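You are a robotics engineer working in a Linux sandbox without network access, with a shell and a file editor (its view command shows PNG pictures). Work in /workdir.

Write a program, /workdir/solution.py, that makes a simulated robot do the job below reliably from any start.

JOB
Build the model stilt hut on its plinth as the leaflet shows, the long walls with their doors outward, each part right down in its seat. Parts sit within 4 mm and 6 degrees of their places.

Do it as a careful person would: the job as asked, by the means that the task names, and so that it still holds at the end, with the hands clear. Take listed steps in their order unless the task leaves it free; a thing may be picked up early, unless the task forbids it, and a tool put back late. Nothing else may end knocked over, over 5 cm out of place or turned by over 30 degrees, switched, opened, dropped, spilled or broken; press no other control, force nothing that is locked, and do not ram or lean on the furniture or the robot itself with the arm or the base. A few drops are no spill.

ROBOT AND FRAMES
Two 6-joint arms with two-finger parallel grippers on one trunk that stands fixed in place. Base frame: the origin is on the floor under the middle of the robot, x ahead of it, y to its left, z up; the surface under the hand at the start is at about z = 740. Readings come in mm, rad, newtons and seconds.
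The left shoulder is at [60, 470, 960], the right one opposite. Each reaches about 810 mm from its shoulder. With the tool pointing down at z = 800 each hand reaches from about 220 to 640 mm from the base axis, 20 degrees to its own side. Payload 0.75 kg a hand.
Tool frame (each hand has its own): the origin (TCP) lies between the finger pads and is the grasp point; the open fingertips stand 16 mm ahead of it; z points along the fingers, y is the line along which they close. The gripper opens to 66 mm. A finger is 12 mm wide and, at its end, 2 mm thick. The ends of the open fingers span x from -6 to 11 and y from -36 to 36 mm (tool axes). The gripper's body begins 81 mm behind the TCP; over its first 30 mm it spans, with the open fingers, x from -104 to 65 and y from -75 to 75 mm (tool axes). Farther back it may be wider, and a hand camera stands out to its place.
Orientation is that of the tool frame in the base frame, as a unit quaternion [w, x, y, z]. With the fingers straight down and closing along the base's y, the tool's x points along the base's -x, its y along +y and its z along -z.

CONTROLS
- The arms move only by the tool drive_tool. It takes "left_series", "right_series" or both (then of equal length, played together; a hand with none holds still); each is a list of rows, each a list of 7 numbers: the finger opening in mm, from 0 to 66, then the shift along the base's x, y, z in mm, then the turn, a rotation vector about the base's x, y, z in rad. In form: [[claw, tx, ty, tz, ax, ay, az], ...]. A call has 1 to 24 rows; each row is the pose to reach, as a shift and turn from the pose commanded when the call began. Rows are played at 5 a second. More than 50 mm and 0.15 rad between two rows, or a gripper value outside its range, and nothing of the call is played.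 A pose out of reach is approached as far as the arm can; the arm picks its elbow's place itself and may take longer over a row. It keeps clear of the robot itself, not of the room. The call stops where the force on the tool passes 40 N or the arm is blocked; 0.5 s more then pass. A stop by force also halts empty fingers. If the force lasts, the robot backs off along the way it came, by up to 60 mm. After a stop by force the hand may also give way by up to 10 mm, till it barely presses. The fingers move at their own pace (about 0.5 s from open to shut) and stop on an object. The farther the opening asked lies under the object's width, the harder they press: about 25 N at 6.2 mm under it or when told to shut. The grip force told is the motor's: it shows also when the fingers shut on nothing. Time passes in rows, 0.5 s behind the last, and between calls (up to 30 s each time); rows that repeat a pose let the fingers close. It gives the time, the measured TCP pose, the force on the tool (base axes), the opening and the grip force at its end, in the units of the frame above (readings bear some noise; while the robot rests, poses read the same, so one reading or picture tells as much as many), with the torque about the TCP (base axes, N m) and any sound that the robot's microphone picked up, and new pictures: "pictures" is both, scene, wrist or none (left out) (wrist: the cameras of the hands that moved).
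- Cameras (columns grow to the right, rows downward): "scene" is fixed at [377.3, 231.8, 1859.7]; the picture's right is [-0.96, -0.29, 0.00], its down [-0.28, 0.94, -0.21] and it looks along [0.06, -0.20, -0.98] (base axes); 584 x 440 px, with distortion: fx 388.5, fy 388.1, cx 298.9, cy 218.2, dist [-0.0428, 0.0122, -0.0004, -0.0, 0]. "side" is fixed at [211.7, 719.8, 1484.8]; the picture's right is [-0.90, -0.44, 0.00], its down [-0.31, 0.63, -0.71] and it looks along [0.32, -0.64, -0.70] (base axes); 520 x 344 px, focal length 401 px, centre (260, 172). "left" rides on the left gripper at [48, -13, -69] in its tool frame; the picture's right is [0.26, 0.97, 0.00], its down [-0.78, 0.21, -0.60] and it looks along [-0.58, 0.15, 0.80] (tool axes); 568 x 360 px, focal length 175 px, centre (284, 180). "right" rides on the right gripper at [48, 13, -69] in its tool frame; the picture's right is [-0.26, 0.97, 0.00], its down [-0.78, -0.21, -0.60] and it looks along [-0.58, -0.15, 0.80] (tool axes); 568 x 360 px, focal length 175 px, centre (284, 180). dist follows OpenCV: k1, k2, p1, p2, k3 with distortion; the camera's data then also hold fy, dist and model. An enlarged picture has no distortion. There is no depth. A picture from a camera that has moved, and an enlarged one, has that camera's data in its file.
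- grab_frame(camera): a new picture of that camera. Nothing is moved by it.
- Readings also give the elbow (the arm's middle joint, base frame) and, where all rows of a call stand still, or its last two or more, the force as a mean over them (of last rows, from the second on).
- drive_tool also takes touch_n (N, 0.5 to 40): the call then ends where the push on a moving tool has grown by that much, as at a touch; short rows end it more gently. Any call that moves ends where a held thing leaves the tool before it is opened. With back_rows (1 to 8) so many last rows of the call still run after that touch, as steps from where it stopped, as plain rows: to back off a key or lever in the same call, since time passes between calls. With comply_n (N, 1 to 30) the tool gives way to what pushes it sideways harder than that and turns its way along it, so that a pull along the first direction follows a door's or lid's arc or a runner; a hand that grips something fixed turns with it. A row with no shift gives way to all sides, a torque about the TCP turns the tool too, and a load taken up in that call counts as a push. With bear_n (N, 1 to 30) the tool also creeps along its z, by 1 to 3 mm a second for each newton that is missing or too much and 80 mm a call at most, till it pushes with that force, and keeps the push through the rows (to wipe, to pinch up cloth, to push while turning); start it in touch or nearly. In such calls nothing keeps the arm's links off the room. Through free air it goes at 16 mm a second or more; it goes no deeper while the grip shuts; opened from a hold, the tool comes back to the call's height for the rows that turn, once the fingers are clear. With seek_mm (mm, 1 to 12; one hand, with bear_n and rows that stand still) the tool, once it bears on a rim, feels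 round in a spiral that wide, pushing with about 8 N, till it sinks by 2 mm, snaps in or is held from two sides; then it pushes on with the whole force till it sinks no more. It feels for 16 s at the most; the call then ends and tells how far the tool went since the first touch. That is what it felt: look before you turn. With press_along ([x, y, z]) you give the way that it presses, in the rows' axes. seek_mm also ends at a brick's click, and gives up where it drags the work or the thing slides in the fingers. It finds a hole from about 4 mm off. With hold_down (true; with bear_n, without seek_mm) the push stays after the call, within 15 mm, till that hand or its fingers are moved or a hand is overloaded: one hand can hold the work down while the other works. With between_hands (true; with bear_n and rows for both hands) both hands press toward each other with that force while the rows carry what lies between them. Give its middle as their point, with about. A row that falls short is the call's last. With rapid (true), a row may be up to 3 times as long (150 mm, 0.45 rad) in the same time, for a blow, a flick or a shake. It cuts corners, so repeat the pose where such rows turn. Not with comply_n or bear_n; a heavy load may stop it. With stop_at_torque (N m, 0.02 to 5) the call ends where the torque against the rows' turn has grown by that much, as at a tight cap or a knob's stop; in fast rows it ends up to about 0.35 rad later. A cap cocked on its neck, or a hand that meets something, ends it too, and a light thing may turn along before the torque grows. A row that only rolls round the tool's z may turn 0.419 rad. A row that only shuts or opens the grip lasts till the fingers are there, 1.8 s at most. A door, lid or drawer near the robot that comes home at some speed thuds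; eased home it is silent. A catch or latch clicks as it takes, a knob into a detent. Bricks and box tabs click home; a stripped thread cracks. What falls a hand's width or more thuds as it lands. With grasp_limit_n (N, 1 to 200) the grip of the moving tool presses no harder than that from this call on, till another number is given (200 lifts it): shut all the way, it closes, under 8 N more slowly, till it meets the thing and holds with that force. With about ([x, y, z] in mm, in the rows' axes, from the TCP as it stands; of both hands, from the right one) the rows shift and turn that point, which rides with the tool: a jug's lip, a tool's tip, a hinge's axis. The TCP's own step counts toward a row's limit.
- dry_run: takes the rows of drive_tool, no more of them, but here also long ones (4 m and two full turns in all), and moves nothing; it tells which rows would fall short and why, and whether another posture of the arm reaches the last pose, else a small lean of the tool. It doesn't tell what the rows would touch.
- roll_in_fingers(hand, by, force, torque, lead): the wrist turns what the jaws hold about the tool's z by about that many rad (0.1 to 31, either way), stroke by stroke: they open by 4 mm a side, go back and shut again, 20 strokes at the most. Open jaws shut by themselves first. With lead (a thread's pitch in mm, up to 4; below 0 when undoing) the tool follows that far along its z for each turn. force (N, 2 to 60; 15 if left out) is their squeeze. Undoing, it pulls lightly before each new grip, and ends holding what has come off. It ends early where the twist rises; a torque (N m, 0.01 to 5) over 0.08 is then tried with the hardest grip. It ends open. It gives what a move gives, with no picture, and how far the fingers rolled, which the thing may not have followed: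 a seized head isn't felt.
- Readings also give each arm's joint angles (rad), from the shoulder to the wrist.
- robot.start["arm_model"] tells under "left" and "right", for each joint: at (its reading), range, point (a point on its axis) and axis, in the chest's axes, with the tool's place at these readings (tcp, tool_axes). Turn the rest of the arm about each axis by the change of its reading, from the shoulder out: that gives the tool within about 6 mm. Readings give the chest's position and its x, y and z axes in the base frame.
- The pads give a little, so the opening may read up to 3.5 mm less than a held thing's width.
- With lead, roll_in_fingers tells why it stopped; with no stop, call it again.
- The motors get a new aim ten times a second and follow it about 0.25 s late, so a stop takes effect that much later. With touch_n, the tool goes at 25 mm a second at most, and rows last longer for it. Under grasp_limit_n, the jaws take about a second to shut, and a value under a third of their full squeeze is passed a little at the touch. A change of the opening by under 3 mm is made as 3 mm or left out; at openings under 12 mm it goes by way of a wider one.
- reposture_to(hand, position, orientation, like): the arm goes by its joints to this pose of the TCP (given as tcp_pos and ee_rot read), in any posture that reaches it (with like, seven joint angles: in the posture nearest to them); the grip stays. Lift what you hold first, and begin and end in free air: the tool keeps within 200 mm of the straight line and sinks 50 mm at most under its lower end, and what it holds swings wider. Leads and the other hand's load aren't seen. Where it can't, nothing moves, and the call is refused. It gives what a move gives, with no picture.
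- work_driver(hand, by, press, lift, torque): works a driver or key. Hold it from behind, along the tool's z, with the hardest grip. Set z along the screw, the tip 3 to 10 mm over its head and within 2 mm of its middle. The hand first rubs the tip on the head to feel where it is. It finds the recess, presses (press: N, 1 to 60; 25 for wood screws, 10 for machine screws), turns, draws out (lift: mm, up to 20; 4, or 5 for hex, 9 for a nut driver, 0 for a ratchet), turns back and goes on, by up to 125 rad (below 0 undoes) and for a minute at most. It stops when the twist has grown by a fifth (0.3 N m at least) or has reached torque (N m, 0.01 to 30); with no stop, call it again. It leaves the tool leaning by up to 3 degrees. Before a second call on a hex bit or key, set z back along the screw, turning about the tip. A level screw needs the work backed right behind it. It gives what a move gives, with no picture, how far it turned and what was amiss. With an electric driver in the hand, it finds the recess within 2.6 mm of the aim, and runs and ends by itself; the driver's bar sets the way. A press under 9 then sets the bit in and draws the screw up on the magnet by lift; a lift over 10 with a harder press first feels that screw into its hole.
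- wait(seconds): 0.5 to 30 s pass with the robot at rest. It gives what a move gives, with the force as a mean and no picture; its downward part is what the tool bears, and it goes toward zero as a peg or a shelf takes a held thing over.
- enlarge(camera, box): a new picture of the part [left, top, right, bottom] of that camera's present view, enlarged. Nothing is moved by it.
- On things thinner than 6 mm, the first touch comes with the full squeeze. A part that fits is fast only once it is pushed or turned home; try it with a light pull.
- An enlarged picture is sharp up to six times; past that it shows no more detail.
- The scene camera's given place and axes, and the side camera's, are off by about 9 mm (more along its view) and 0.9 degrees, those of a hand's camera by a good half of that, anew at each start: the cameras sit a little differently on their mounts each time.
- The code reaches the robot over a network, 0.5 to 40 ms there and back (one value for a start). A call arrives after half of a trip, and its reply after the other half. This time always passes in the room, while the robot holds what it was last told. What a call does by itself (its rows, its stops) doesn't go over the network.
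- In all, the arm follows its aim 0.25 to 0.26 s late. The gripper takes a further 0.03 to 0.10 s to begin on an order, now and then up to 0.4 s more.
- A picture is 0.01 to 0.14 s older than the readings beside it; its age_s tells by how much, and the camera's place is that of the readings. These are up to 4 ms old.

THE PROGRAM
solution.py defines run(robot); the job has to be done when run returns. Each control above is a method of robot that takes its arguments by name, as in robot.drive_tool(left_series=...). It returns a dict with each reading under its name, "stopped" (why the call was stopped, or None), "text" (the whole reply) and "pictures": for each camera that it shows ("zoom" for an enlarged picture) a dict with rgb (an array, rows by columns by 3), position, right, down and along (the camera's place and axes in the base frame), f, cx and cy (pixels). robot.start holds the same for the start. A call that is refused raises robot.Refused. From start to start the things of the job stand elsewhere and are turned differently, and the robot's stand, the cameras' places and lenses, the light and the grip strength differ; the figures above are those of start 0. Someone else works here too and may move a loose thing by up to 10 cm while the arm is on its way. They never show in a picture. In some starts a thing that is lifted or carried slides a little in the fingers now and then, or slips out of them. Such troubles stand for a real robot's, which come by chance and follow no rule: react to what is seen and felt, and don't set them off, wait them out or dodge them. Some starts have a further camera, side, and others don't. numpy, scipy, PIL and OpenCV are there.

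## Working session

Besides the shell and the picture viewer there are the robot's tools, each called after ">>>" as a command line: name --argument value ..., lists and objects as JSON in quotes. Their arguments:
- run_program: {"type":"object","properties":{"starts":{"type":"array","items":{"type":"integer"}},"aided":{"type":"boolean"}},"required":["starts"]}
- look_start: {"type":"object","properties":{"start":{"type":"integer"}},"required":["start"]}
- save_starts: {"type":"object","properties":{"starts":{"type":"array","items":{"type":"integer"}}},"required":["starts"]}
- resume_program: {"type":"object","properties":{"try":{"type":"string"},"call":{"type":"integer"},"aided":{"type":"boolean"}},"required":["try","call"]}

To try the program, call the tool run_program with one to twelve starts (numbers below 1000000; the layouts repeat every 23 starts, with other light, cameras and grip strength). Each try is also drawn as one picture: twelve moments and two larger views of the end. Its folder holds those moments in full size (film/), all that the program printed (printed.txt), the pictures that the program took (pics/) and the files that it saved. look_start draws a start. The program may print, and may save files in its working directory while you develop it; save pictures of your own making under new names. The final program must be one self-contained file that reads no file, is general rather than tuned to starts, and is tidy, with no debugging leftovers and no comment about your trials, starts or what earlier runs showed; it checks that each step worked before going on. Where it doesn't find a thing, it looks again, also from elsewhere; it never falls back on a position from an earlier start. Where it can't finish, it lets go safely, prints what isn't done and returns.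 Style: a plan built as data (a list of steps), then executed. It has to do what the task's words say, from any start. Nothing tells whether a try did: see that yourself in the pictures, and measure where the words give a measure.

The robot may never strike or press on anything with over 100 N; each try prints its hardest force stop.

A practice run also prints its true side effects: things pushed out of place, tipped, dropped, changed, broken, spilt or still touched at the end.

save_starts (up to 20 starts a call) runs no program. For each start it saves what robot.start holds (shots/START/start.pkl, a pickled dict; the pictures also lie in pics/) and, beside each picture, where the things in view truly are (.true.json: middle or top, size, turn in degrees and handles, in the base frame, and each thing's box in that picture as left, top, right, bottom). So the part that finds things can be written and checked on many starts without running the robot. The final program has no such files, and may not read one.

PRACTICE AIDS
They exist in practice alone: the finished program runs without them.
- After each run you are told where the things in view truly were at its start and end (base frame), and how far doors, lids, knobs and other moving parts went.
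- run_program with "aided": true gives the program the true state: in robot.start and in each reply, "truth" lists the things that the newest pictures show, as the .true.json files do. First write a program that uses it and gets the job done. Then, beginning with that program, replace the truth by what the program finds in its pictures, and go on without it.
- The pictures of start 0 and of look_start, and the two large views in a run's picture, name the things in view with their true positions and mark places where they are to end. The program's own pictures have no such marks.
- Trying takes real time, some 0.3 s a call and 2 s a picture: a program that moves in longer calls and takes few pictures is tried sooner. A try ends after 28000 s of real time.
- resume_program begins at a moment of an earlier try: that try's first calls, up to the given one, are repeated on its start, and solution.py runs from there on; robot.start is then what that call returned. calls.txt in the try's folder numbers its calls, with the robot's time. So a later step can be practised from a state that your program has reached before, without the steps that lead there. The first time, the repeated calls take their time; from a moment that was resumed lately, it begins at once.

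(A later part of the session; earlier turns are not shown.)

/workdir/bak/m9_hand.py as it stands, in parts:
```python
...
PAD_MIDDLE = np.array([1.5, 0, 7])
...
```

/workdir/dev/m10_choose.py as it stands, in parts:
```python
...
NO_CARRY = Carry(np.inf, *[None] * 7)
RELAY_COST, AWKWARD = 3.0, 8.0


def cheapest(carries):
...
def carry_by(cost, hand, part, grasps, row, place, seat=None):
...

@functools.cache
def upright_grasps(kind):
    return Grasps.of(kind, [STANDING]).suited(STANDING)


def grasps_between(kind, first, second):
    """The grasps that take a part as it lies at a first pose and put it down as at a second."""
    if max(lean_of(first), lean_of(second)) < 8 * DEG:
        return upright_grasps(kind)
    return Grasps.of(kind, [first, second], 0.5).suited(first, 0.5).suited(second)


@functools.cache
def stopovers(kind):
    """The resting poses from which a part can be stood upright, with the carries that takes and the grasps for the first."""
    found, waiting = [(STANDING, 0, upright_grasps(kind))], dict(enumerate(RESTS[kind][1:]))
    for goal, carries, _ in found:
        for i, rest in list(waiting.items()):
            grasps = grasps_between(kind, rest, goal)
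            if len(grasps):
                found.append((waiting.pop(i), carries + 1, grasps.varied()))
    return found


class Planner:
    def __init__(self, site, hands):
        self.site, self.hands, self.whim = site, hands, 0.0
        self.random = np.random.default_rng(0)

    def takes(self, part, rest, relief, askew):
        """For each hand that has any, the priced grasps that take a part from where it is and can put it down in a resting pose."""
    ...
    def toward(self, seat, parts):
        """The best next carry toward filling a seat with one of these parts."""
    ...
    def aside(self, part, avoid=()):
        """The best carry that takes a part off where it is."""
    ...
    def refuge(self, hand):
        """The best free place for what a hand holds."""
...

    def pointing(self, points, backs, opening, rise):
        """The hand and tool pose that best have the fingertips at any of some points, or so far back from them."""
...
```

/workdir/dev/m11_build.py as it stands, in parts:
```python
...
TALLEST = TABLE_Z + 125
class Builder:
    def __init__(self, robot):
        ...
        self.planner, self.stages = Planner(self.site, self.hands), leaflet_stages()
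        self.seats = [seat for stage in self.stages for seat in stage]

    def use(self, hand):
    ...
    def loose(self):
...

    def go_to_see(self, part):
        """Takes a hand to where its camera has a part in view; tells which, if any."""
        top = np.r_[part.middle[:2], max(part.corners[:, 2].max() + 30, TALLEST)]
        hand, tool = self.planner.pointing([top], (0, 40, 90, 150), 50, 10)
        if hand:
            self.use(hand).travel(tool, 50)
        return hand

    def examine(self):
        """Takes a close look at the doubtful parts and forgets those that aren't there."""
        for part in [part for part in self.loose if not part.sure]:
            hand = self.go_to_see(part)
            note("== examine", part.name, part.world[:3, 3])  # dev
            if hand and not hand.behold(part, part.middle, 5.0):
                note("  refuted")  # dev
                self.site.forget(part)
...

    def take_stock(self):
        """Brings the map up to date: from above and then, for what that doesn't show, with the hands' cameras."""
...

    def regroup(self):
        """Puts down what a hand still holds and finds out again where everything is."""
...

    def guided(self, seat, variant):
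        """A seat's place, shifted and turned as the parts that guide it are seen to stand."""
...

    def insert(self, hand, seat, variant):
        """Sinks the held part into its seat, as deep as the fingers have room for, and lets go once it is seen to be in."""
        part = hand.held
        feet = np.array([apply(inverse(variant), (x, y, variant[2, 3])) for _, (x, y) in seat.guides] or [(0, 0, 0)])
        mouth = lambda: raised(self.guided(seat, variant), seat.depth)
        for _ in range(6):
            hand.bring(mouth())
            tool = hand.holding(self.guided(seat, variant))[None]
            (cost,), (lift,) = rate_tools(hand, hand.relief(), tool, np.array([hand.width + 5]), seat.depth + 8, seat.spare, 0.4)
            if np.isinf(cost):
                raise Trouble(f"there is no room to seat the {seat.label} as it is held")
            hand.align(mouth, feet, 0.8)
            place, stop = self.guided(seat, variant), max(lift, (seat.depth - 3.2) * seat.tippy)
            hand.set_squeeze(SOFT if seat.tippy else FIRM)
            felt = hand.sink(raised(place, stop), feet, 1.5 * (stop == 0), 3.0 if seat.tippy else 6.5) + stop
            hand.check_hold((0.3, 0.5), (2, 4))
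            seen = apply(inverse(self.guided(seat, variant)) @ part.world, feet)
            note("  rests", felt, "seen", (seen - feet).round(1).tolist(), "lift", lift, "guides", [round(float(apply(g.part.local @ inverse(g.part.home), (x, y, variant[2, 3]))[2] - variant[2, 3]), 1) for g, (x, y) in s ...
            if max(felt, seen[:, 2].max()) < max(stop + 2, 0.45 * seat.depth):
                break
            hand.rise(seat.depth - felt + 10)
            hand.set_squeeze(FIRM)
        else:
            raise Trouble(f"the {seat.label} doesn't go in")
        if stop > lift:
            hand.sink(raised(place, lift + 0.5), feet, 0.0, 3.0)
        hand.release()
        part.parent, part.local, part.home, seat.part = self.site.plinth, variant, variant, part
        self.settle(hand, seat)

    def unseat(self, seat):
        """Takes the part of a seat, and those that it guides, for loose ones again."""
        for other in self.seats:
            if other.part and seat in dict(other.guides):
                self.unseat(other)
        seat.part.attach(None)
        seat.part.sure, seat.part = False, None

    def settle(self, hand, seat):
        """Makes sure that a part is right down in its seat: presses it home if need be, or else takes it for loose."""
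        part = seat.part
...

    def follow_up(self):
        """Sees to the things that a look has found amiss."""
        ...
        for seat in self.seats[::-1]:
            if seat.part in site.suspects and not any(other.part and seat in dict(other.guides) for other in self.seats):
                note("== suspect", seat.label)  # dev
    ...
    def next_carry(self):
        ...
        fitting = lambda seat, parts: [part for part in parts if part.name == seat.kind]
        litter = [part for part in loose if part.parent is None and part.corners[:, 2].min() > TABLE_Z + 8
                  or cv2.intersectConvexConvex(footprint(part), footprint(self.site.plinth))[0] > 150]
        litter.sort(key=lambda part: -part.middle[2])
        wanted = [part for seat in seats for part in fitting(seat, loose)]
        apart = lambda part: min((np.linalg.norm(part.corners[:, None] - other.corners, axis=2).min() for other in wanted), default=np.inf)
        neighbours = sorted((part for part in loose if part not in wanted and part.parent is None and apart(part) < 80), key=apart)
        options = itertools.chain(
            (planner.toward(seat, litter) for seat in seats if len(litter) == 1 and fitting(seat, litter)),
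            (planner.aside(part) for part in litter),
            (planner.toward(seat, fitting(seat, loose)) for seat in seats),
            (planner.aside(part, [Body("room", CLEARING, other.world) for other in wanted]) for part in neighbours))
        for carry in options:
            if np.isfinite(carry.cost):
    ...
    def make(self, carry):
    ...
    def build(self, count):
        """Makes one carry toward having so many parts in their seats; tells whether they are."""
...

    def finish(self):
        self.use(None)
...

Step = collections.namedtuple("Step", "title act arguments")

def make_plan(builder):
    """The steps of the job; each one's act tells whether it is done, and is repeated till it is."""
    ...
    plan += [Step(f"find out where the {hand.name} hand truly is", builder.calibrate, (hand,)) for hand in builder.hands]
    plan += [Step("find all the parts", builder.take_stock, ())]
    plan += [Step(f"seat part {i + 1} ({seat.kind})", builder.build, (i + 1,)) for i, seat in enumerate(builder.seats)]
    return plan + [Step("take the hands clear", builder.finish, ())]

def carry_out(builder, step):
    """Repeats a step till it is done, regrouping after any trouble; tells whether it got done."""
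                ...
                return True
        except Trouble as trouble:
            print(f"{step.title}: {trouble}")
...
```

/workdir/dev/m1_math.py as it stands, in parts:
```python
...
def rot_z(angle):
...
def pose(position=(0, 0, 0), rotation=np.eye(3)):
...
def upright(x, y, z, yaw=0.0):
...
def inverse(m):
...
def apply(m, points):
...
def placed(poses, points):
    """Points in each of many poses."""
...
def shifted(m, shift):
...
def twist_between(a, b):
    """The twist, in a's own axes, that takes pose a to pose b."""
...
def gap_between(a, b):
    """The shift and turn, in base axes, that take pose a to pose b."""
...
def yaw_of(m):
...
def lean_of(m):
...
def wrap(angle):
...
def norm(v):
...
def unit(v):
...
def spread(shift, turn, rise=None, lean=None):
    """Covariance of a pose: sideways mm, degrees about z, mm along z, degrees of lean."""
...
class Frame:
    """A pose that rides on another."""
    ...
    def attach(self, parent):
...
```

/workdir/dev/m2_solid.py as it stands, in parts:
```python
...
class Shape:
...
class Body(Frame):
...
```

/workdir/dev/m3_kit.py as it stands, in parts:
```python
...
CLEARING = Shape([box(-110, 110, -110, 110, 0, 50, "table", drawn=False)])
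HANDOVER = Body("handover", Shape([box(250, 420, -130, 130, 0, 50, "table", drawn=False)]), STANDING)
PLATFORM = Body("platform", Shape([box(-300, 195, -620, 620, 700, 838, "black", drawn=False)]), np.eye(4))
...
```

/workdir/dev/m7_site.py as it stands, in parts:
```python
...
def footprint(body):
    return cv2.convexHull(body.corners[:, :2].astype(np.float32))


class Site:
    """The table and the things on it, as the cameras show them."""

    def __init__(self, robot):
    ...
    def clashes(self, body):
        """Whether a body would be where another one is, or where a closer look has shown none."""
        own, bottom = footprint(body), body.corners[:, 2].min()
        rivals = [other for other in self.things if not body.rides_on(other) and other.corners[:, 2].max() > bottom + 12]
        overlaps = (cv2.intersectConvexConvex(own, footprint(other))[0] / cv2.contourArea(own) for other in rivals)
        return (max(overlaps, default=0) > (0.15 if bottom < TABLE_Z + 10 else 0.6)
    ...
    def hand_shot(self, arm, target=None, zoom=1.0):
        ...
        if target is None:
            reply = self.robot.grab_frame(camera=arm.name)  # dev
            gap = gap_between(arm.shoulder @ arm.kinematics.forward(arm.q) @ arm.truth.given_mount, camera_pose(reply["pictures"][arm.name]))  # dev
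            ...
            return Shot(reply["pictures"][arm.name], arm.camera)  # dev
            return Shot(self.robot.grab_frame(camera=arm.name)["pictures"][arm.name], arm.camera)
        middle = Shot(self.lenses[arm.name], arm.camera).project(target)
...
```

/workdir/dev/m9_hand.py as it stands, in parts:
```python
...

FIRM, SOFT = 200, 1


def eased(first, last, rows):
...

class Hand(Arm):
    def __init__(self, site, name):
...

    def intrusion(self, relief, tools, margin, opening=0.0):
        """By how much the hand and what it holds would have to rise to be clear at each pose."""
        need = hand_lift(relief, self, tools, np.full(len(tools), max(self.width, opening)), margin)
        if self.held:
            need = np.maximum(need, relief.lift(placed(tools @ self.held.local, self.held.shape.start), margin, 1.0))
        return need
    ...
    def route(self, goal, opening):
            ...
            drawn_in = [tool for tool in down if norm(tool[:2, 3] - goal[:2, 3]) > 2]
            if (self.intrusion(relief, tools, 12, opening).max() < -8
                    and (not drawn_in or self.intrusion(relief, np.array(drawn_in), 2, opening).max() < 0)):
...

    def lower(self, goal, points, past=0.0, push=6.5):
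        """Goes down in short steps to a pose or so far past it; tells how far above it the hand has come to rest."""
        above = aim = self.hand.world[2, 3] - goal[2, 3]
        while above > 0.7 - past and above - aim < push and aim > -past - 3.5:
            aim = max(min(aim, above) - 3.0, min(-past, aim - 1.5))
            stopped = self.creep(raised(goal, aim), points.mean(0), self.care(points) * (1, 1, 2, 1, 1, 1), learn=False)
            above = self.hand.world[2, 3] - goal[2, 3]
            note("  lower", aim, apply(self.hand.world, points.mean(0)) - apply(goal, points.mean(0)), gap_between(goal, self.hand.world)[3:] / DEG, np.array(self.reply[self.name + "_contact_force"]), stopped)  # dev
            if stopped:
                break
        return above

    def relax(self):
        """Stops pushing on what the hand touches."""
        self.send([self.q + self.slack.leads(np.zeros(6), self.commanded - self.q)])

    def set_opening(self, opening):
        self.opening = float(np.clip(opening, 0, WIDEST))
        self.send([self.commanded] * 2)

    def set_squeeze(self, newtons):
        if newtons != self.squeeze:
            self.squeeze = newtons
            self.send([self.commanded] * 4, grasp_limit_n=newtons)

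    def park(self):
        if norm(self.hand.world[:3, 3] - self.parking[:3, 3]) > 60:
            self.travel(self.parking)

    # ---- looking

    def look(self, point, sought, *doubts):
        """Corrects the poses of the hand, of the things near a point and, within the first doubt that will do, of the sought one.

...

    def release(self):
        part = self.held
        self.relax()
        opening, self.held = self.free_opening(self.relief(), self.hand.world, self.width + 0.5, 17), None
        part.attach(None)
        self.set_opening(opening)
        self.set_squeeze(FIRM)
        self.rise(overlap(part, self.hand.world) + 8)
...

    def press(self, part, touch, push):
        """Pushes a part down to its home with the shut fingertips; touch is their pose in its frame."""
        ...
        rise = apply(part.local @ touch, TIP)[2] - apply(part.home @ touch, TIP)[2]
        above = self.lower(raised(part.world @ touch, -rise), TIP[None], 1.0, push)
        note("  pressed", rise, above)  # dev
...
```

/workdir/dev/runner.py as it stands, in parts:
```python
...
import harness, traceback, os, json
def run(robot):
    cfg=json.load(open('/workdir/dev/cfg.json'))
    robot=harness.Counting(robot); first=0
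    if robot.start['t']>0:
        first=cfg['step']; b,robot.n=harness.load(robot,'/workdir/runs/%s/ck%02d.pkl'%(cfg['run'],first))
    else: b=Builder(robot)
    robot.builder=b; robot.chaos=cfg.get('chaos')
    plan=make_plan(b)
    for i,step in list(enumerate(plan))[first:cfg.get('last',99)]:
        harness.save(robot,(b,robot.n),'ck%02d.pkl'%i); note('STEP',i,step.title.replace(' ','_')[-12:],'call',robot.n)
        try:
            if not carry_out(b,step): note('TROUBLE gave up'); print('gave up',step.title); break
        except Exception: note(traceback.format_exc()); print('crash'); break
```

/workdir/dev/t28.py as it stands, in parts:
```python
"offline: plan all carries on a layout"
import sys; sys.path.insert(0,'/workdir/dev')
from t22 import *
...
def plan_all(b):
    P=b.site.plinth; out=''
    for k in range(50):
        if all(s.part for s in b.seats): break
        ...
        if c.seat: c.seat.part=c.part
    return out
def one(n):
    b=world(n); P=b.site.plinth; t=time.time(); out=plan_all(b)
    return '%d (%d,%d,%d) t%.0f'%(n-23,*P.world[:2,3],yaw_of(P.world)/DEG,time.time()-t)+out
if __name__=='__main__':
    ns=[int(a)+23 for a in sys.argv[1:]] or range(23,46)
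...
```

```bash
cd /workdir && python3 - <<'E'
def sub(f,a,b,n=1):
    s=open(f).read(); assert a in s,(f,a[:60]); open(f,'w').write(s.replace(a,b,n))
def cut(f,a,b,new):
    s=open(f).read(); i=s.index(a); j=s.index(b,i) if b else len(s); open(f,'w').write(s[:i]+new+s[j:])
f='dev/m7_site.py'
sub(f,'''    return cv2.convexHull(body.corners[:, :2].astype(np.float32))
''','''    return cv2.convexHull(body.corners[:, :2].astype(np.float32))


def common_area(a, b):
    return cv2.intersectConvexConvex(footprint(a), footprint(b))[0]
''')
sub(f,'''        own, bottom = footprint(body), body.corners[:, 2].min()
''','''        bottom = body.corners[:, 2].min()
''')
sub(f,'''(cv2.intersectConvexConvex(own, footprint(other))[0] / cv2.contourArea(own) for other in rivals)''','''(common_area(body, other) / cv2.contourArea(footprint(body)) for other in rivals)''')
cut(f,'''            reply = self.robot.grab_frame(camera=arm.name)  # dev''','''            return Shot(self.robot.grab_frame(camera=arm.name)["pictures"]''','')

f='dev/m9_hand.py'
sub(f,'FIRM, SOFT = 200, 1\n','FIRM, SOFT = 200, 1\nDROOP = 16.0\n')
sub(f,'''    def intrusion(self, relief, tools, margin, opening=0.0):
        """By how much the hand and what it holds would have to rise to be clear at each pose."""''','''    def intrusion(self, relief, tools, margin, opening=0.0, droop=1.0):
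        """By how much the hand and what it holds, which may slide down by so much, would have to rise to be clear at each pose."""''')
sub(f,'self.held.shape.start), margin, 1.0))','self.held.shape.start), margin, droop))')
sub(f,'self.intrusion(relief, tools, 12, opening).max() < -8','self.intrusion(relief, tools, 12, opening, DROOP).max() < -8')
cut(f,'    def lower(self','    def relax(self','''    def lower(self, goal, points, past=0.0, push=6.5):
        """Goes down in short steps to a pose or so far past it; tells how far above it the hand has come to rest."""
        above = aim = self.hand.world[2, 3] - goal[2, 3]
        for _ in range(30):
            if above < 0.7 - past or above - aim >= push or aim <= -past - 3.5:
                break
            before, aim = above, max(min(aim, above) - 3.0, min(-past, aim - 1.5))
            stopped = self.creep(raised(goal, aim), points.mean(0), self.care(points) * (1, 1, 2, 1, 1, 1), learn=False)
            above = self.hand.world[2, 3] - goal[2, 3]
            note("  lower", aim, apply(self.hand.world, points.mean(0)) - apply(goal, points.mean(0)), gap_between(goal, self.hand.world)[3:] / DEG, np.array(self.reply[self.name + "_contact_force"]), stopped)  # dev
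            if stopped:
                break
            if above > before + 1:
                aim = above
        return above

    def haul(self, shift):
        """Drags what the fingers hold across the table, leading the soft joints by the pull that it takes."""
        start, way, pull = self.hand.world, unit(shift), 3 * unit(shift)
        for _ in range(int(norm(shift) / 2) + 20):
            done = (self.hand.world[:3, 3] - start[:3, 3]) @ way
            if done > norm(shift) - 1.5 or norm(pull) > 22 or self.width < 3:
                break
            goal = shifted(start, min(done + 4, norm(shift)) * way)
            q = self.joints(goal)
            lead = self.slack.lead(np.sign(self.joints(shifted(goal, way)) - q))
            self.unhindered(self.send([q + lead + pull @ self.kinematics.jacobian(q)[:3] / STIFFNESS] * 2))
            pull += np.clip(0.25 * (goal[:3, 3] - self.hand.world[:3, 3]), -1, 1)
            note("  haul", done, pull, gap_between(goal, self.hand.world) * [1, 1, 1, 57, 57, 57], self.width, np.array(self.reply[self.name + "_contact_force"]))  # dev
        self.relax()
        return self.hand.world[:3, 3] - start[:3, 3]

''')
sub(f,'''    def release(self):
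        part = self.held
        self.relax()
        opening, self.held = self.free_opening(self.relief(), self.hand.world, self.width + 0.5, 17), None
        part.attach(None)
        self.set_opening(opening)
''','''    def peck(self, place, feet, opening):
        """Tries the held part on a seat, each time where its opening most likely is; tells how far above the place it ends."""
        part, inside = self.held, opening.inside
        for attempt in range(6):
            aim = place @ pose(opening.likeliest())
            if attempt:
                self.rise(2.5)
                self.hover(self.holding(raised(aim, max(height + 2.2, inside + 5))), apply(part.local, feet), 0.6, 3)
            height = self.sink(raised(aim, inside), feet, 0.0, opening.push) + inside
            offset = (apply(inverse(place) @ part.world, feet) - feet).mean(0)
            note("  peck", opening.likeliest()[:2], offset, height)  # dev
            if height < inside + 1.5 or not opening.missed(offset, height):
                break
        return height

    def release(self):
        part = self.held
        self.relax()
        self.held = None
        part.attach(None)
        self.let_go(part)

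    def let_go(self, part):
        self.set_opening(self.free_opening(self.relief(part), self.hand.world, self.width + 0.5, 17))
''')
sub(f,'''class Hand(Arm):''','''class Opening:
    """Where a seat's opening may truly be, sideways of where it is seen, given the tries that have missed it."""

    GUESSES = np.array([(x, y, 0) for x in range(-9, 10) for y in range(-9, 10)]) / 3

    def __init__(self, seat):
        self.gates, self.push, self.inside = seat.gates, seat.push, seat.gates[-1][0] - 3.2
        self.odds = (1 + np.square(self.GUESSES).sum(1) / 4) ** -3

    def passes(self, offsets, play):
        return 1 / (1 + np.square((self.GUESSES - offsets[..., None, :])[..., :2] / play).sum(-1) ** 2)

    def likeliest(self):
        return self.GUESSES[(math.prod(self.passes(self.GUESSES, play) for _, play in self.gates) @ self.odds).argmax()]

    def missed(self, offset, height):
        """Takes in that a try at an offset has ended at a height; tells whether one of the gates accounts for that."""
        if height > self.gates[0][0] + 3:
            return False
        for level, play in self.gates:
            through = height < level - 2.2 and level > self.gates[-1][0]
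            self.odds *= 0.1 + (self.passes(offset, play) if through else 1 - self.passes(offset, play))
            if not through:
                return True


class Hand(Arm):''')

f='dev/m10_choose.py'
cut(f,'    def pointing(self',None,'''    def pointings(self, point, backs, opening, rise):
        """Hands and tool poses, the best first, that have the fingertips at a point, or so far back from it."""
        tools = np.concatenate([pointing_at(point) @ pose((0, 0, -back)) for back in backs])
        relief, away = self.hands[0].relief(), np.repeat(backs, len(POINTINGS)) / 60
        costs = [rate_tools(hand, relief, tools, np.full(len(tools), opening), rise)[0] + away for hand in self.hands]
        costs = np.ravel(costs) + (0.5 + self.whim) * self.random.random(2 * len(tools))
        return [(self.hands[i // len(tools)], tools[i % len(tools)]) for i in np.argsort(costs)[:min(16, np.isfinite(costs).sum())]]

    # ---- the plinth's place

    def reach_cost(self, place):
        """The cost of the most awkward seat with the plinth at a place."""
        return max(min((np.maximum(strain(hand, place @ tools), strain(hand, raised(place @ tools, seat.depth + 12))) + costs).min()
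                       for hand in self.hands) for seat, tools, costs in seating_tools())

    def handles(self, thing):
        """For each hand, the grasps by which it can drag the plinth at a thing, each with the point that it pulls at."""
        grasps, relief = upright_grasps(thing.name), self.hands[0].relief(thing)
        grasps = grasps.priced(placed(thing.world @ grasps.tools, PAD_MIDDLE[None])[:, 0, 2] / 15 - (TABLE_Z + PLINTH_TOP) / 15)
        return {hand: grasps.priced(rate_tools(hand, relief, thing.world @ grasps.tools, grasps.widths + 9, 30)[0]) for hand in self.hands}

    def haul_by(self, thing, handles, point, shift):
        """The best of the handles at a point of the plinth for dragging it by a shift."""
        hauls = []
        for hand, grasps in handles.items():
            tools = thing.world @ grasps.tools
            there = np.linalg.norm((placed(tools, PAD_MIDDLE[None])[:, 0] - apply(self.site.plinth.world, point))[:, :2], axis=1) < 12
            tools[:, :3, 3] += shift
            grasps = grasps.priced(np.where(there, np.maximum(strain(hand, tools), strain(hand, raised(tools, 30))), np.inf))
            if len(grasps):
                hauls.append(carry_by(grasps.costs.min(), hand, thing, grasps, grasps.costs.argmin(), (point, shift)))
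        return cheapest(hauls)

    def swept(self, point, shift):
        """Where the plinth passes, with some room round it, as a point of it is dragged by a shift."""
        return [Body("room", SWEPT, dragged(self.site.plinth.world, point, share * shift)) for share in (0.5, 1.0)]

    def nearer(self, origin):
        """The haul that best brings all seats within easy reach, if one is worth making."""
        plinth, best = self.site.plinth, NO_CARRY
        limit, handles = min(self.reach_cost(plinth.world), 20.0) - 1.0, self.handles(plinth)
        fixed = self.site.named("rack", "leaflet")
        for length in (21, 42, 70, 100, 120) if limit > 2.4 else ():
            for peg, heading in itertools.product(BOAT_PEGS + STAIR_PEGS, range(120, 241, 15)):
                point, shift = np.r_[peg, PLINTH_TOP], rot_z(heading * DEG) @ (length, 0, 0)
                place, room = dragged(plinth.world, point, shift), self.swept(point, shift)
                toll = 4.0 * (norm(place[:3, 3] - origin[:3, 3]) > LEEWAY) + abs(wrap(yaw_of(place) - yaw_of(origin)))
                toll += 0.4 * sum(common_area(room[1], thing) > 0 for thing in self.site.named(*KIT))
                if (toll + 1.5 < min(limit, best.cost) and not any(common_area(room[1], thing) for thing in fixed)
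                        and apply(inverse(self.site.table.world), room[1].corners)[:, 0].min() > SHAPES["table"].low[0]):
                    haul = self.haul_by(plinth, handles, point, shift)
                    cost = toll + 0.15 * haul.cost + self.reach_cost(place) - 1.0
                    best = cheapest([best, haul._replace(cost=cost)]) if cost < limit else best
        return best

    def homeward(self, origin, flag):
        """The haul by the flagpole that best takes the plinth back toward where it stood."""
        point, handles, hauls = np.r_[FLAG_SOCKET, PLINTH_TOP], self.handles(flag), []
        for length, heading in itertools.product(range(20, 121, 10), range(0, 360, 10)):
            shift = rot_z(heading * DEG) @ (length, 0, 0)
            gap = gap_between(origin, dragged(self.site.plinth.world, point, shift))
            if norm(gap[:3]) < LEEWAY - 10 and abs(gap[5]) < 24 * DEG:
                haul = self.haul_by(flag, handles, point, shift)
                hauls.append(haul._replace(cost=haul.cost + length / 20))
        return cheapest(hauls)
''')
sub(f,'''class Planner:''','''@functools.cache
def seating_tools():
    """For each seat, the tool poses in the plinth's frame that the hut leaves room for at its turn, and their costs."""
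    plinth = Body("plinth", SHAPES["plinth"], upright(500, 0, TABLE_Z))
    built, found = [plinth], []
    for stage in leaflet_stages():
        relief = Relief(built)
        for seat in stage:
            grasps, variants = upright_grasps(seat.kind), np.array(seat.variants[:2])
            tools = (variants[:, None] @ grasps.tools).reshape(-1, 4, 4)
            fingers = placed_fingers(plinth.world @ tools, np.tile(np.minimum(grasps.widths + 5, WIDEST), len(variants)))
            lift = np.maximum(relief.lift(fingers, 2, 1.0), relief.lift(placed(plinth.world @ tools, PALM_POINTS[1]), 8, 4))
            found.append((seat, tools[lift <= seat.spare], (np.tile(grasps.costs, len(variants)) + 0.5 * (lift > 0))[lift <= seat.spare]))
        built += [Body(seat.kind, SHAPES[seat.kind], seat.place, plinth) for seat in stage]
    return found[4:]


def dragged(place, point, shift):
    """Where the plinth ends up when one of its points is dragged by a shift; it rubs on the table at its corners."""
    for _ in range(10):
        swing = np.cross(UP, place[:3, :3] @ point)
        turn = swing @ shift / 10 / (SHAPES["plinth"].radius ** 2 + swing @ swing)
        place = pose(place[:3, 3] + shift / 10 - turn * swing, rot_z(turn) @ place[:3, :3])
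    return place


class Planner:''')
sub(f,'RELAY_COST, AWKWARD = 3.0, 8.0\n','RELAY_COST, AWKWARD = 3.0, 8.0\nLEEWAY = 45.0\n')
f='dev/m3_kit.py'
sub(f,'HANDOVER = ','SWEPT = Shape([box(-120, 120, -113, 113, 0, 50, "table", drawn=False)])\nHANDOVER = ')

f='dev/m11_build.py'
cut(f,'    def go_to_see(self','    def examine(self','''    def go_to_see(self, part):
        """Takes a hand to where its camera has a good and new view of a part; tells which, if any."""
        def worth(option):
            hand, tool = option
            camera = Frame(tool @ hand.camera.local)
            shown = Outline(Shot(self.site.lenses[hand.name], camera), [part], self.site.things).weight.sum()
            return shown * min(norm(camera.world[:3, 3] - hand.camera.world[:3, 3]), 70)

        top = np.r_[part.middle[:2], max(part.corners[:, 2].max() + 30, TALLEST)]
        hand, tool = max(self.planner.pointings(top, (0, 40, 90, 150), 50, 10), key=worth, default=(None, None))
        if hand:
            self.use(hand).travel(tool, 50)
        return hand

''')
cut(f,'    def regroup(self','    def guided(self','''    def empty_hands(self):
        for hand in self.hands:
            hand.set_squeeze(FIRM)
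            hand.relax()
            if hand.held:
                hand.feel_down(self.planner.refuge(hand))
            elif hand.opening < hand.width - 2:
                hand.set_opening(hand.width + 8)

    def regroup(self):
        self.empty_hands()
        self.take_stock()

    def find_parts(self):
        self.take_stock()
        self.origin = self.site.plinth.world
        return True

    # ---- moving the plinth

    def clearances(self, rooms, but=()):
        """Carries that take loose parts out of these rooms."""
        parts = [part for part in self.loose if part.parent is None and part not in but and any(common_area(part, room) for room in rooms)]
        parts.sort(key=lambda part: min(norm(part.middle - room.middle) for room in rooms))
        return (self.planner.aside(part, rooms) for part in parts)

    def drag(self, haul):
        hand, thing, (point, shift), plinth = self.use(haul.hand), haul.part, haul.place, self.site.plinth
        note("== HAUL", hand.name, "cost", haul.cost, "tilt", lean_of(-haul.grasp) / DEG, point, shift, plinth.world[:3, 3], yaw_of(plinth.world) / DEG)  # dev
        hand.close_on(thing, haul.grasp, haul.width, 7.0 if thing is plinth else overlap(thing, thing.world @ haul.grasp))
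        plinth.local = dragged(plinth.world, point, hand.haul(shift) * (1, 1, 0))
        hand.let_go(thing)
        self.take_stock()
        note("  hauled", gap_between(self.origin, plinth.world) * [1, 1, 1, 57, 57, 57])  # dev

    def draw_plinth_near(self):
        haul = self.planner.nearer(self.origin)
        if np.isinf(haul.cost):
            return True
        carries = list(self.clearances(self.planner.swept(*haul.place)))
        if not carries:
            self.drag(haul)
        elif np.isfinite(cheapest(carries).cost):
            self.make(cheapest(carries))
        else:
            raise Trouble("there is no room to draw the plinth nearer")
        return False

    def return_plinth(self):
        gap = gap_between(self.origin, self.site.plinth.world)
        if norm(gap[:3]) < LEEWAY + 2 and abs(gap[5]) < 27 * DEG:
            return True
        haul = self.planner.homeward(self.origin, self.seats[-1].part)
        if np.isinf(haul.cost):
            raise Trouble("the plinth can't be taken back")
        self.drag(haul)
        return False

    # ---- seating parts

''')
cut(f,'    def insert(self','    def follow_up(self','''    def insert(self, hand, seat, variant):
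        """Sinks the held part into its seat, as deep as the fingers have room for, and lets go once it is seen to be in."""
        part, opening = hand.held, Opening(seat)
        feet = np.array([apply(inverse(variant), (x, y, variant[2, 3])) for _, (x, y) in seat.guides] or [(0, 0, 0)])
        mouth = lambda: raised(self.guided(seat, variant), seat.depth)
        for _ in range(5):
            hand.bring(mouth())
            tool = hand.holding(self.guided(seat, variant))[None]
            (cost,), (lift,) = rate_tools(hand, hand.relief(), tool, np.array([hand.width + 5]), seat.depth + 8, seat.spare, 0.4)
            if np.isinf(cost):
                raise Trouble(f"there is no room to seat the {seat.label} as it is held")
            hand.align(mouth, feet, 0.8)
            hand.set_squeeze(SOFT if seat.tippy else FIRM)
            place, stop = self.guided(seat, variant), opening.inside if seat.tippy else lift
            felt = hand.peck(place, feet, opening)
            if felt < opening.inside + 1.5 and not seat.tippy:
                felt = hand.sink(raised(place @ pose(opening.likeliest()), lift), feet, 1.5 * (lift == 0)) + lift
            hand.check_hold((0.3, 0.5), (2, 4))
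            seen = apply(inverse(self.guided(seat, variant)) @ part.world, feet)
            note("  rests", felt, "seen", (seen - feet).round(1).tolist(), "lift", lift)  # dev
            if max(felt, seen[:, 2].max()) < max(stop + 2, 0.45 * seat.depth):
                break
            hand.rise(seat.depth - felt + 10)
            hand.set_squeeze(FIRM)
        else:
            raise Trouble(f"the {seat.label} doesn't go in")
        if stop > lift:
            hand.sink(raised(place @ pose(opening.likeliest()), lift + 0.5), feet, 0.0, seat.push)
        hand.release()
        part.parent, part.local, part.home, seat.part = self.site.plinth, variant, variant, part
        self.settle(hand, seat)

    def burdens(self, seat):
        """The filled seats whose parts are guided by this one's or lie over it."""
        return [other for other in self.seats if other.part and (
            seat in dict(other.guides) or other.place[2, 3] > seat.place[2, 3] and common_area(seat.part, other.part) > 400)]

    def unseat(self, seat):
        """Takes the part of a seat, and those on it, for loose ones again."""
        while self.burdens(seat):
            self.unseat(self.burdens(seat)[0])
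        seat.part.attach(None)
        seat.part.sure, seat.part = False, None

    def judge(self, hand, seat):
        """Looks at a seated part: how far it is off sideways and how far it stands proud, as shares of what may be."""
        part = seat.part
        part.local = part.home
        support = hand.look(part.middle, part, spread(0.7, 0.7, 1, 1), spread(1, 1.5, 6, 4), spread(5, 8, 8, 10))
        off = abs(twist_between(part.home, part.local)) / (2.2, 2.2, 1.8, 3 * DEG, 3 * DEG, 3 * DEG)
        off[5] *= part.name != "stilt"
        note("  seated", support, twist_between(part.home, part.local) * [1, 1, 1, 57, 57, 57])  # dev
        return (off[[0, 1, 5]].max(), off[2:5].max()) if support > 0.45 else (np.inf, np.inf)

    def settle(self, hand, seat):
        """Makes sure, from a second side if in doubt, that a part is right down in its seat; presses it home or takes it for loose."""
        part = seat.part
        for leniency, second in ((1.0, False), (1.2, True), (1.4, False), (1.6, True)):
            if second:
                hand = self.go_to_see(part) or hand
            sideways, proud = self.judge(hand, seat)
            if max(sideways, proud) < leniency:
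                return
            if leniency == 1.2 and sideways < 1.6 and not seat.tippy:
                top = apply(part.world, (0, 0, seat.top))
                for hand, tool in self.planner.pointings(top + 5 * UP, (0,), 0, 20)[:1]:
                    self.use(hand).press(part, inverse(part.world) @ raised(tool, -5))
        self.unseat(seat)
        raise Trouble(f"the {seat.label} isn't right in its seat")

''')
sub(f,'if seat.part in site.suspects and not any(other.part and seat in dict(other.guides) for other in self.seats):','if seat.part in site.suspects and not self.burdens(seat):')
cut(f,'        litter = [part for part in loose','        for carry in options:','''        litter = [part for part in loose if part.parent is None and part.corners[:, 2].min() > TABLE_Z + 8
                  or common_area(part, self.site.plinth) > 150]
        litter.sort(key=lambda part: -part.middle[2])
        wanted = [part for seat in seats for part in fitting(seat, loose)]
        hemmed = [part for part in wanted if not planner.takes(part, STANDING, self.hands[0].relief(part), False)]
        around = lambda parts: [Body("room", CLEARING, upright(*part.middle[:2], TABLE_Z)) for part in parts]
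        options = itertools.chain(
            (planner.toward(seat, litter) for seat in seats if len(litter) == 1 and fitting(seat, litter)),
            (planner.aside(part) for part in litter),
            (planner.toward(seat, fitting(seat, loose)) for seat in seats),
            self.clearances(around(hemmed), wanted), self.clearances([HANDOVER] + around(wanted), wanted))
''')
cut(f,'    def finish(self','Step = collections','''    def inspect(self):
        """Looks once more at all that lies on top; tells whether the hut is whole."""
        while not self.build(len(self.seats)):
            pass
        for seat in self.seats:
            if not self.burdens(seat):
                hand = self.go_to_see(seat.part)
                note("== inspect", seat.label)  # dev
                if hand:
                    self.settle(hand, seat)
        return True

    def finish(self):
        self.empty_hands()
        self.use(None)
        return True


''')
sub(f,'''        while not self.build(len(self.seats)):
            pass
''','''        if not self.build(len(self.seats)):
            return False
''')
sub(f,'''[Step("find all the parts", builder.take_stock, ())]''','''[Step("find all the parts", builder.find_parts, ()), Step("draw the plinth within reach", builder.draw_plinth_near, ())]''')
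sub(f,'''    return plan + [Step("take the hands clear", builder.finish, ())]''','''    return plan + [Step("put the plinth back", builder.return_plinth, ()), Step("inspect the hut", builder.inspect, ()),
                   Step("take the hands clear", builder.finish, ())]''')
sub(f,'''        self.seats = [seat for stage in self.stages for seat in stage]
''','''        self.seats, self.origin = [seat for stage in self.stages for seat in stage], None
''')
sub(f,'''        except Trouble as trouble:''','''        except (Trouble, builder.site.robot.Refused) as trouble:''')
open(f,'a').write('''

def run(robot):
    builder = Builder(robot)
    plan = make_plan(builder)
    for i, step in enumerate(plan):
        if not carry_out(builder, step):
            carry_out(builder, plan[-1])
            print("Not done:", "; ".join(left.title for left in plan[i:-1] or plan[-1:]))
            return
    print("The hut is built.")
''')
f='dev/m9_hand.py'
sub(f,'def press(self, part, touch, push):','def press(self, part, touch):')
sub(f,'TIP[None], 1.0, push)','TIP[None], 1.0, 5.5)')
f='dev/t28.py'
sub(f,'''    P=b.site.plinth; out=''
''','''    P=b.site.plinth; out=''; b.origin=P.world
    for k in range(8):
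        t=time.time(); h=b.planner.nearer(b.origin)
        if np.isinf(h.cost): break
        cs=list(b.clearances(b.planner.swept(*h.place)))
        if cs:
            c=cheapest(cs)
            if np.isinf(c.cost): out+=' !!room'; break
            out+=' %s>%s%.0f'%(c.part.name[:2],c.hand.name[0].upper(),c.cost); c.part.local=c.place
        else:
            P.local=dragged(P.world,*h.place); out+=' HAUL%s%.1f(%d,%d,%d) tilt%d t%d'%(h.hand.name[0].upper(),h.cost,*(gap_between(b.origin,P.world)*[1,1,1,57,57,57])[[0,1,5]],lean_of(-h.grasp)/DEG,time.time()-t)
''')
sub(f,'''    return out
def one''','''    if norm(P.world[:3,3]-b.origin[:3,3])>47:
        h=b.planner.homeward(b.origin,b.seats[-1].part); out+=' BACK %.1f %s'%(h.cost,h.place)
    return out
def one''')
E
time python3 dev/t28.py 2>&1 | cut -c1-260
```

```text
0 (528,5,-96) t15 stL2 stR2 stL1 stL2 beL2 beL4 de>L9 deR4 deL5 waR3 waR2 en>R6 enL2 enR3 ra>R7 raL3 raR5 roR4 ro>R7 roR2 st>L7 stL1 boR2 flL1
1 (433,-77,86) t16 HAULR2.4(-40,-3,2) tilt23 t2 stL1 stR1 stL1 stL2 beL1 be>L7 beR2 deL3 deL4 waR0 waR0 enR1 enR1 raR2 raR1 roR1 roR2 !!boat !!stairs fl>L5 flR1
2 (531,70,-89) t18 fl>L4 HAULL2.2(-40,11,1) tilt12 t1 stL2 stL1 stL1 stL1 beL2 beL3 deL3 deL5 wa>R6 waL2 wa>R5 waL1 enR7 en>R6 enL1 raR4 ra>R7 raL2 ro>R6 roL2 ro>R8 roL3 stL1 boR2 flL0
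3 (469,-38,-87) t10 stR2 stL2 stL2 stL1 be>L6 beR1 beL4/ deL3 deL4 waR1 waR1 enR1 enR3 raR2 raR4 roR1 roR2 stL2 !!boat(missing) flL1
4 (522,50,-85) t12 stL2 stL1 stL1 stL1 beL3 beL2 deL3 deL3 wa>R6 waL2 waR4 enR4 en>R5 enL1 raR3 ra>R6 raL2 roR3 ro>R6 roL2 stL1 boR2 flL1
5 (530,44,-91) t13 stL2 stL3 stL1 stL1 beL1 beL3 deL4 deL4 wa>R7 waL3 waR3 en>R5 enL2 enR4 ra>R7 raL2 raR3 roL3 roR8/ st>L6 stL1 boR2 flL1
6 (541,-27,-92) t14 stL3 stR2 stL1 stL2 beL2 beR2 de>L9 deR4 deL7 waR4 waR2 en>R7 enL3 enR3 ra>R8 raL3 raR2 roR3 roR3 st>L6 stL1 boR1 flL1
7 (492,90,-87) t12 stL1 stL1 stL1 stL1 beL1 beL1 deL2 deL3 waL2 waL1 enL3 en>R4 enL1 raL3 ra>R6 raL2 ro>R5 roL1 ro>R5 roL2 stL1 !!boat(missing) flL1
8 (541,-121,-91) t11 stR2 stR2 stR2 stR3 beR1 be>L5 beR1 de>L8 deR3 de>L9 deR3 waR2 waR1 enR3 enR1 raR3 raR2 roR2 roR2 st>L6 stR1 boR1 flL1
9 (536,-23,-93) t17 bo>R4 be>R4 HAULR3.5(-40,-3,-3) tilt12 t1 stL3 stR2 stL1 stL2 beL2 beR2 deL4 !!deck waR4 waR2 enR6 enR3 ra>R8 raL3 raR2 roR3 roR3 stL2 boR1 flL1
10 (510,-72,-85) t16 ro>R4 be>L4 HAULR2.5(-35,-21,0) tilt12 t1 stR1 stR2 stR2 stL2 be>L5 beR1 beL4 deL5 deL6 waR2 waR1 enR1 enR4 raR2 raR6/ roR1 roR3 st>L10/ stR1 boR1 flL1
11 (506,-75,-89) t11 stR2 stL3 stL3 stL2 be>L5 beR1 beL5 deL5 st>L5 !!deck waR2 waR1 enR1 enR5 raR2 raR4 roR1 roR3 stL4 boR1 flL1
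12 (520,-90,0) t12 HAULR2.5(-19,-6,-1) tilt12 t1 stR2 stR1 stL1 stR1 be>L6 beR2 beL2 deL3 !!deck waR1 waR1 enR3 enR1 raR4 raR1 roR1 roR2 boR2 st>L6 stR1 fl>L4 flR1
13 (511,-45,-90) t13 en>R4 HAULR2.6(-36,-20,0) tilt12 t1 stL2 stR2 stL1 stR2 beL2 beR1 deL6 deL6 waR2 waR1 enR3 enR2 raR4 raR2 roR2 roR2 st>L5 stR1 boR1 flL1
14 (478,-70,-90) t10 stR2 stR1 stL1 stL2 beR1 be>L6 beR2 deL5 deL5 waR1 waR1 enR2 enR1 raR3 raR3 roR2 roR4/ stR2 boR1 flL1
15 (485,-102,-92) t11 stR1 stR1 stR1 stR2 beR3 beR3 de>L8 deR3 deL6 waR1 waR0 enR1 enR1 raR3 raR1 roR1 roR2 st>L7 stR1 boR1 flR1
16 (419,25,-167) t9 stL1 stL1 stL1 stL1 beL1 beL2 deL3 deL3 waR1 waR1 enR3 enR1 raR4 raR1 roR1 roR2 stL1 boR4 flL1
17 (477,76,175) t11 stL1 stL1 stL1 stL1 beL2 beL3/ deL1 deL3 waL3 waL1 enR4 enR3 raR4 raR2 roR2 roL2 stL2 bo>R5 boL2 fl>L6 flL2
18 (458,73,-89) t11 stL1 stL1 stL1 stL1 beL1 beL1 deL2 deL3 wa>R4 waL1 waL2 enR3 !!end(missing) raR3 ra>R6 raL1 roR3 ro>R5 roL1 stL1 boR1 flL1
19 (451,-177,111) t18 wa>R4 HAULR7.3(-94,-44,14) tilt40 t2 stR1 stR1 stR1 stR1 beR2 be>L5 beR1 deL4 deL6 waR0 waR0 enR1 enR1 raR1 raR2 roR0 roR2 bo>R8 boL4 !!stairs !!flag(missing) BACK inf None
20 (483,24,-89) t10 stL2 stL1 stL1 stL1 beR2 beL1 deL3 deL4 waR3 waR2 enR3 en>R5 enL1 raR2 ra>R6 raL2 roR2 roR3 stL1 boR2 flL1
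21 (536,41,-88) t13 HAULL2.8(-40,11,1) tilt23 t1 stL3 stL2 stL2 stL1 beL3 beL2 deL4 deL5 wa>R7 waL3 waR4 enR4 en>R7 enL2 raR3 ra>R8 raL2 roR3 ro>R9 roL3 st>L5 stL1 boR2 flL1
22 (541,-4,-107) t19 HAULR2.8(-39,6,-3) tilt23 t1 stL3 stR3 stL1 stL2 beL2 beL5 ro>L4 st>L6 en>R4 !!deck !!deck waR2 waR2 enR5 enR3 ra>R8 raL3 raR3 roL2 ro>R6 roR2 st>L5 stL1 boR2 flL1
real	2m37.584s
user	4m56.186s
sys	0m3.719s
```

```bash
cd /workdir && cat > dev/t37.py <<'E'
import sys; sys.path.insert(0,'/workdir/dev')
from t28 import *
def topview(b,extra=()):
    im=np.full((560,1200,3),255,np.uint8)
    px=lambda c:np.c_[600-c[:,1],800-c[:,0]].astype(np.int32)
    for t in [b.site.table]+b.site.things+list(extra):
        c=cv2.convexHull(px(t.corners)); cv2.polylines(im,[c],True,(0,0,255) if t in extra else (0,0,0),1); cv2.putText(im,t.name[:3],tuple(px(t.middle[None])[0].tolist()),0,.5,(200,0,0))
    for h in b.hands:
        for r,col in((597,(0,160,0)),(760,(0,200,200))): cv2.circle(im,tuple(px(h.shoulder[None,:3,3])[0].tolist()),r,col)
    return cv2.resize(im,None,fx=.6,fy=.6,interpolation=cv2.INTER_AREA)
if __name__=='__main__':
    ims=[topview(world(int(a)+23)) for a in sys.argv[1:]]
    cv2.imwrite('v/a.jpg',np.vstack([np.hstack(ims[i:i+2]) for i in range(0,len(ims),2)]))
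E
python3 dev/t37.py 9 11 12 22 1 19
```

```text
(no output)
```

View /workdir/v/a.jpg

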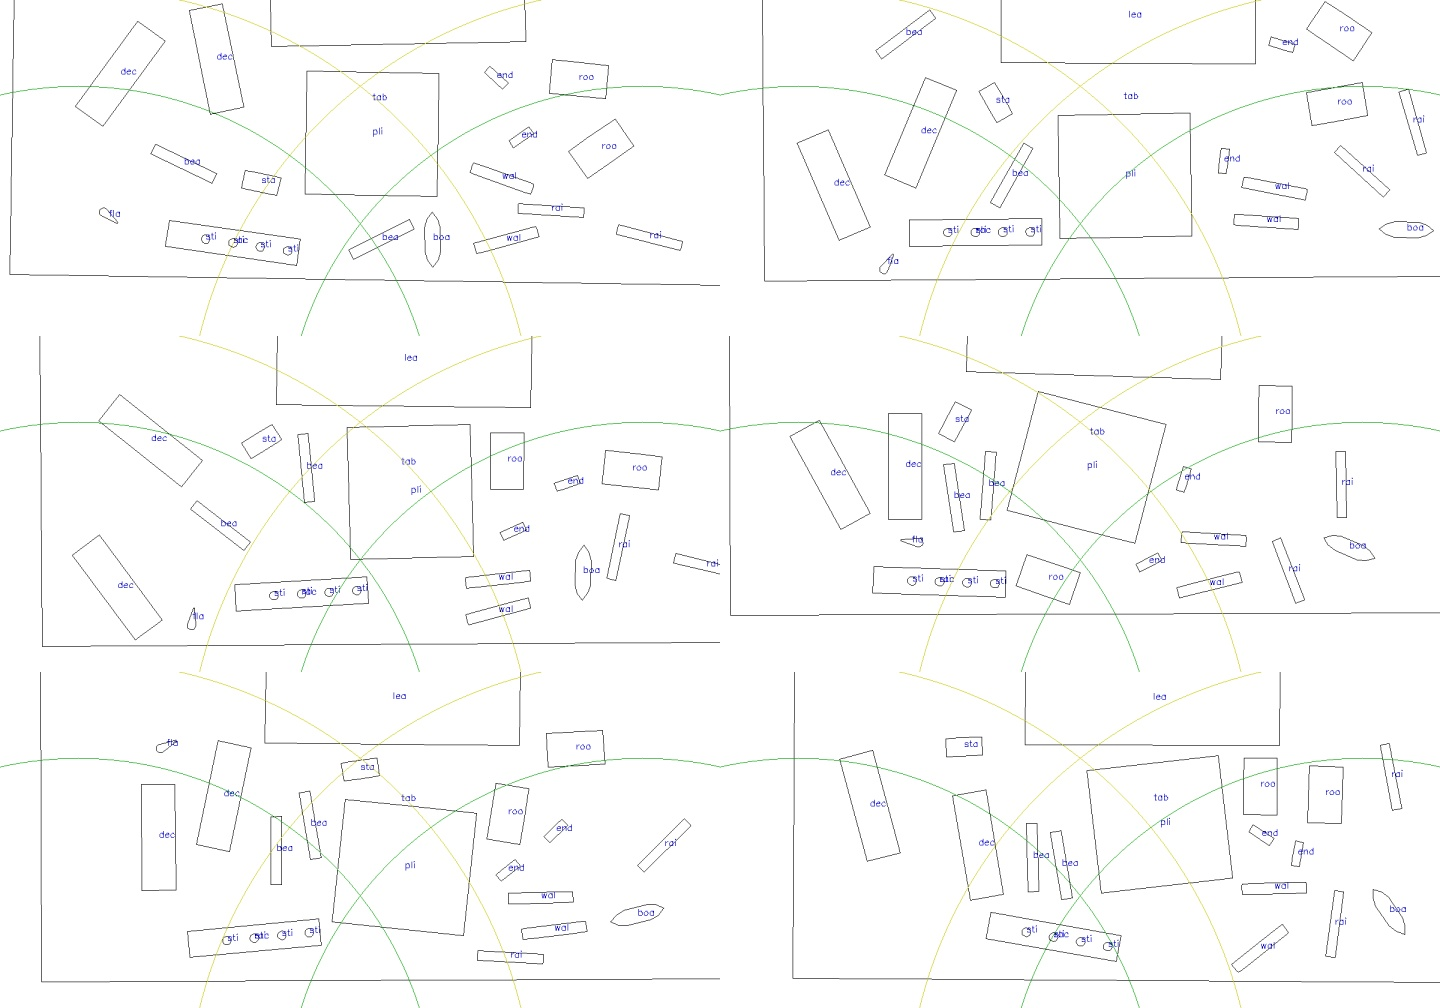

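```bash
cd /workdir && cat > dev/t38.py <<'E'
import sys; sys.path.insert(0,'/workdir/dev')
from t28 import *
b=world(24); P=b.site.plinth; P.local=upright(433,-77,740,86*DEG)
b.site.things=[t for t in b.site.things if t.name not in KIT]+[Body(s.kind,SHAPES[s.kind],s.place,P) for s in b.seats[:-3]]
rel=b.hands[0].relief()
for seat,tools,costs in seating_tools()[-3:-1]:
    for h in b.hands:
        T=P.world@tools; c=np.maximum(strain(h,T),strain(h,raised(T,19)))+costs; ok=np.argsort(c)[:min(5,np.isfinite(c).sum())]
        print(seat.label,h.name,len(tools),np.isfinite(c).sum())
        for i in ok:
            t=T[i:i+1]; print('  %.1f tilt %d'%(c[i],lean_of(-t[0])/DEG),t[0,:3,3].round(),t[0,:3,2].round(2),'fing',rel.lift(placed_fingers(t,[33]),2,1),'fore',rel.lift(forearms(h,t),44,45),'palm',rel.lift(placed(t,PALM_POINTS[h.side]),8,4),rel.lift(placed(t,PALM_POINTS[1]),8,4))
E
python3 dev/t38.py
```

```text
boat left 32 12
  2.0 tilt 46 [509.  -9. 782.] [-0.05 -0.72 -0.69] fing [-0.24] fore [-135.56] palm [-40.29] [-40.29]
  2.0 tilt 46 [509.  -9. 782.] [-0.05 -0.72 -0.69] fing [-0.24] fore [-135.56] palm [-40.29] [-40.29]
  2.1 tilt 51 [509.  -8. 781.] [-0.05 -0.78 -0.63] fing [-0.24] fore [-121.88] palm [-31.4] [-31.4]
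  2.1 tilt 51 [509.  -8. 781.] [-0.05 -0.78 -0.63] fing [-0.24] fore [-121.88] palm [-31.4] [-31.4]
  2.2 tilt 46 [509.  -6. 782.] [-0.05 -0.72 -0.69] fing [-4.14] fore [-136.08] palm [-26.43] [-26.43]
boat right 32 0
stairs left 178 0
stairs right 178 4
  1.9 tilt 12 [ 482. -105.  816.] [-0.21  0.01 -0.98] fing [-33.31] fore [-69.27] palm [-1.19] [-1.19]
  2.1 tilt 12 [ 476. -105.  822.] [-0.21  0.01 -0.98] fing [-36.14] fore [-74.79] palm [-4.39] [-4.39]
  2.1 tilt 12 [ 476. -105.  816.] [-0.21  0.01 -0.98] fing [-30.14] fore [-69.7] palm [1.61] [1.61]
  2.3 tilt 12 [ 482. -105.  822.] [-0.21  0.01 -0.98] fing [-39.31] fore [-73.86] palm [-7.19] [-7.19]
```

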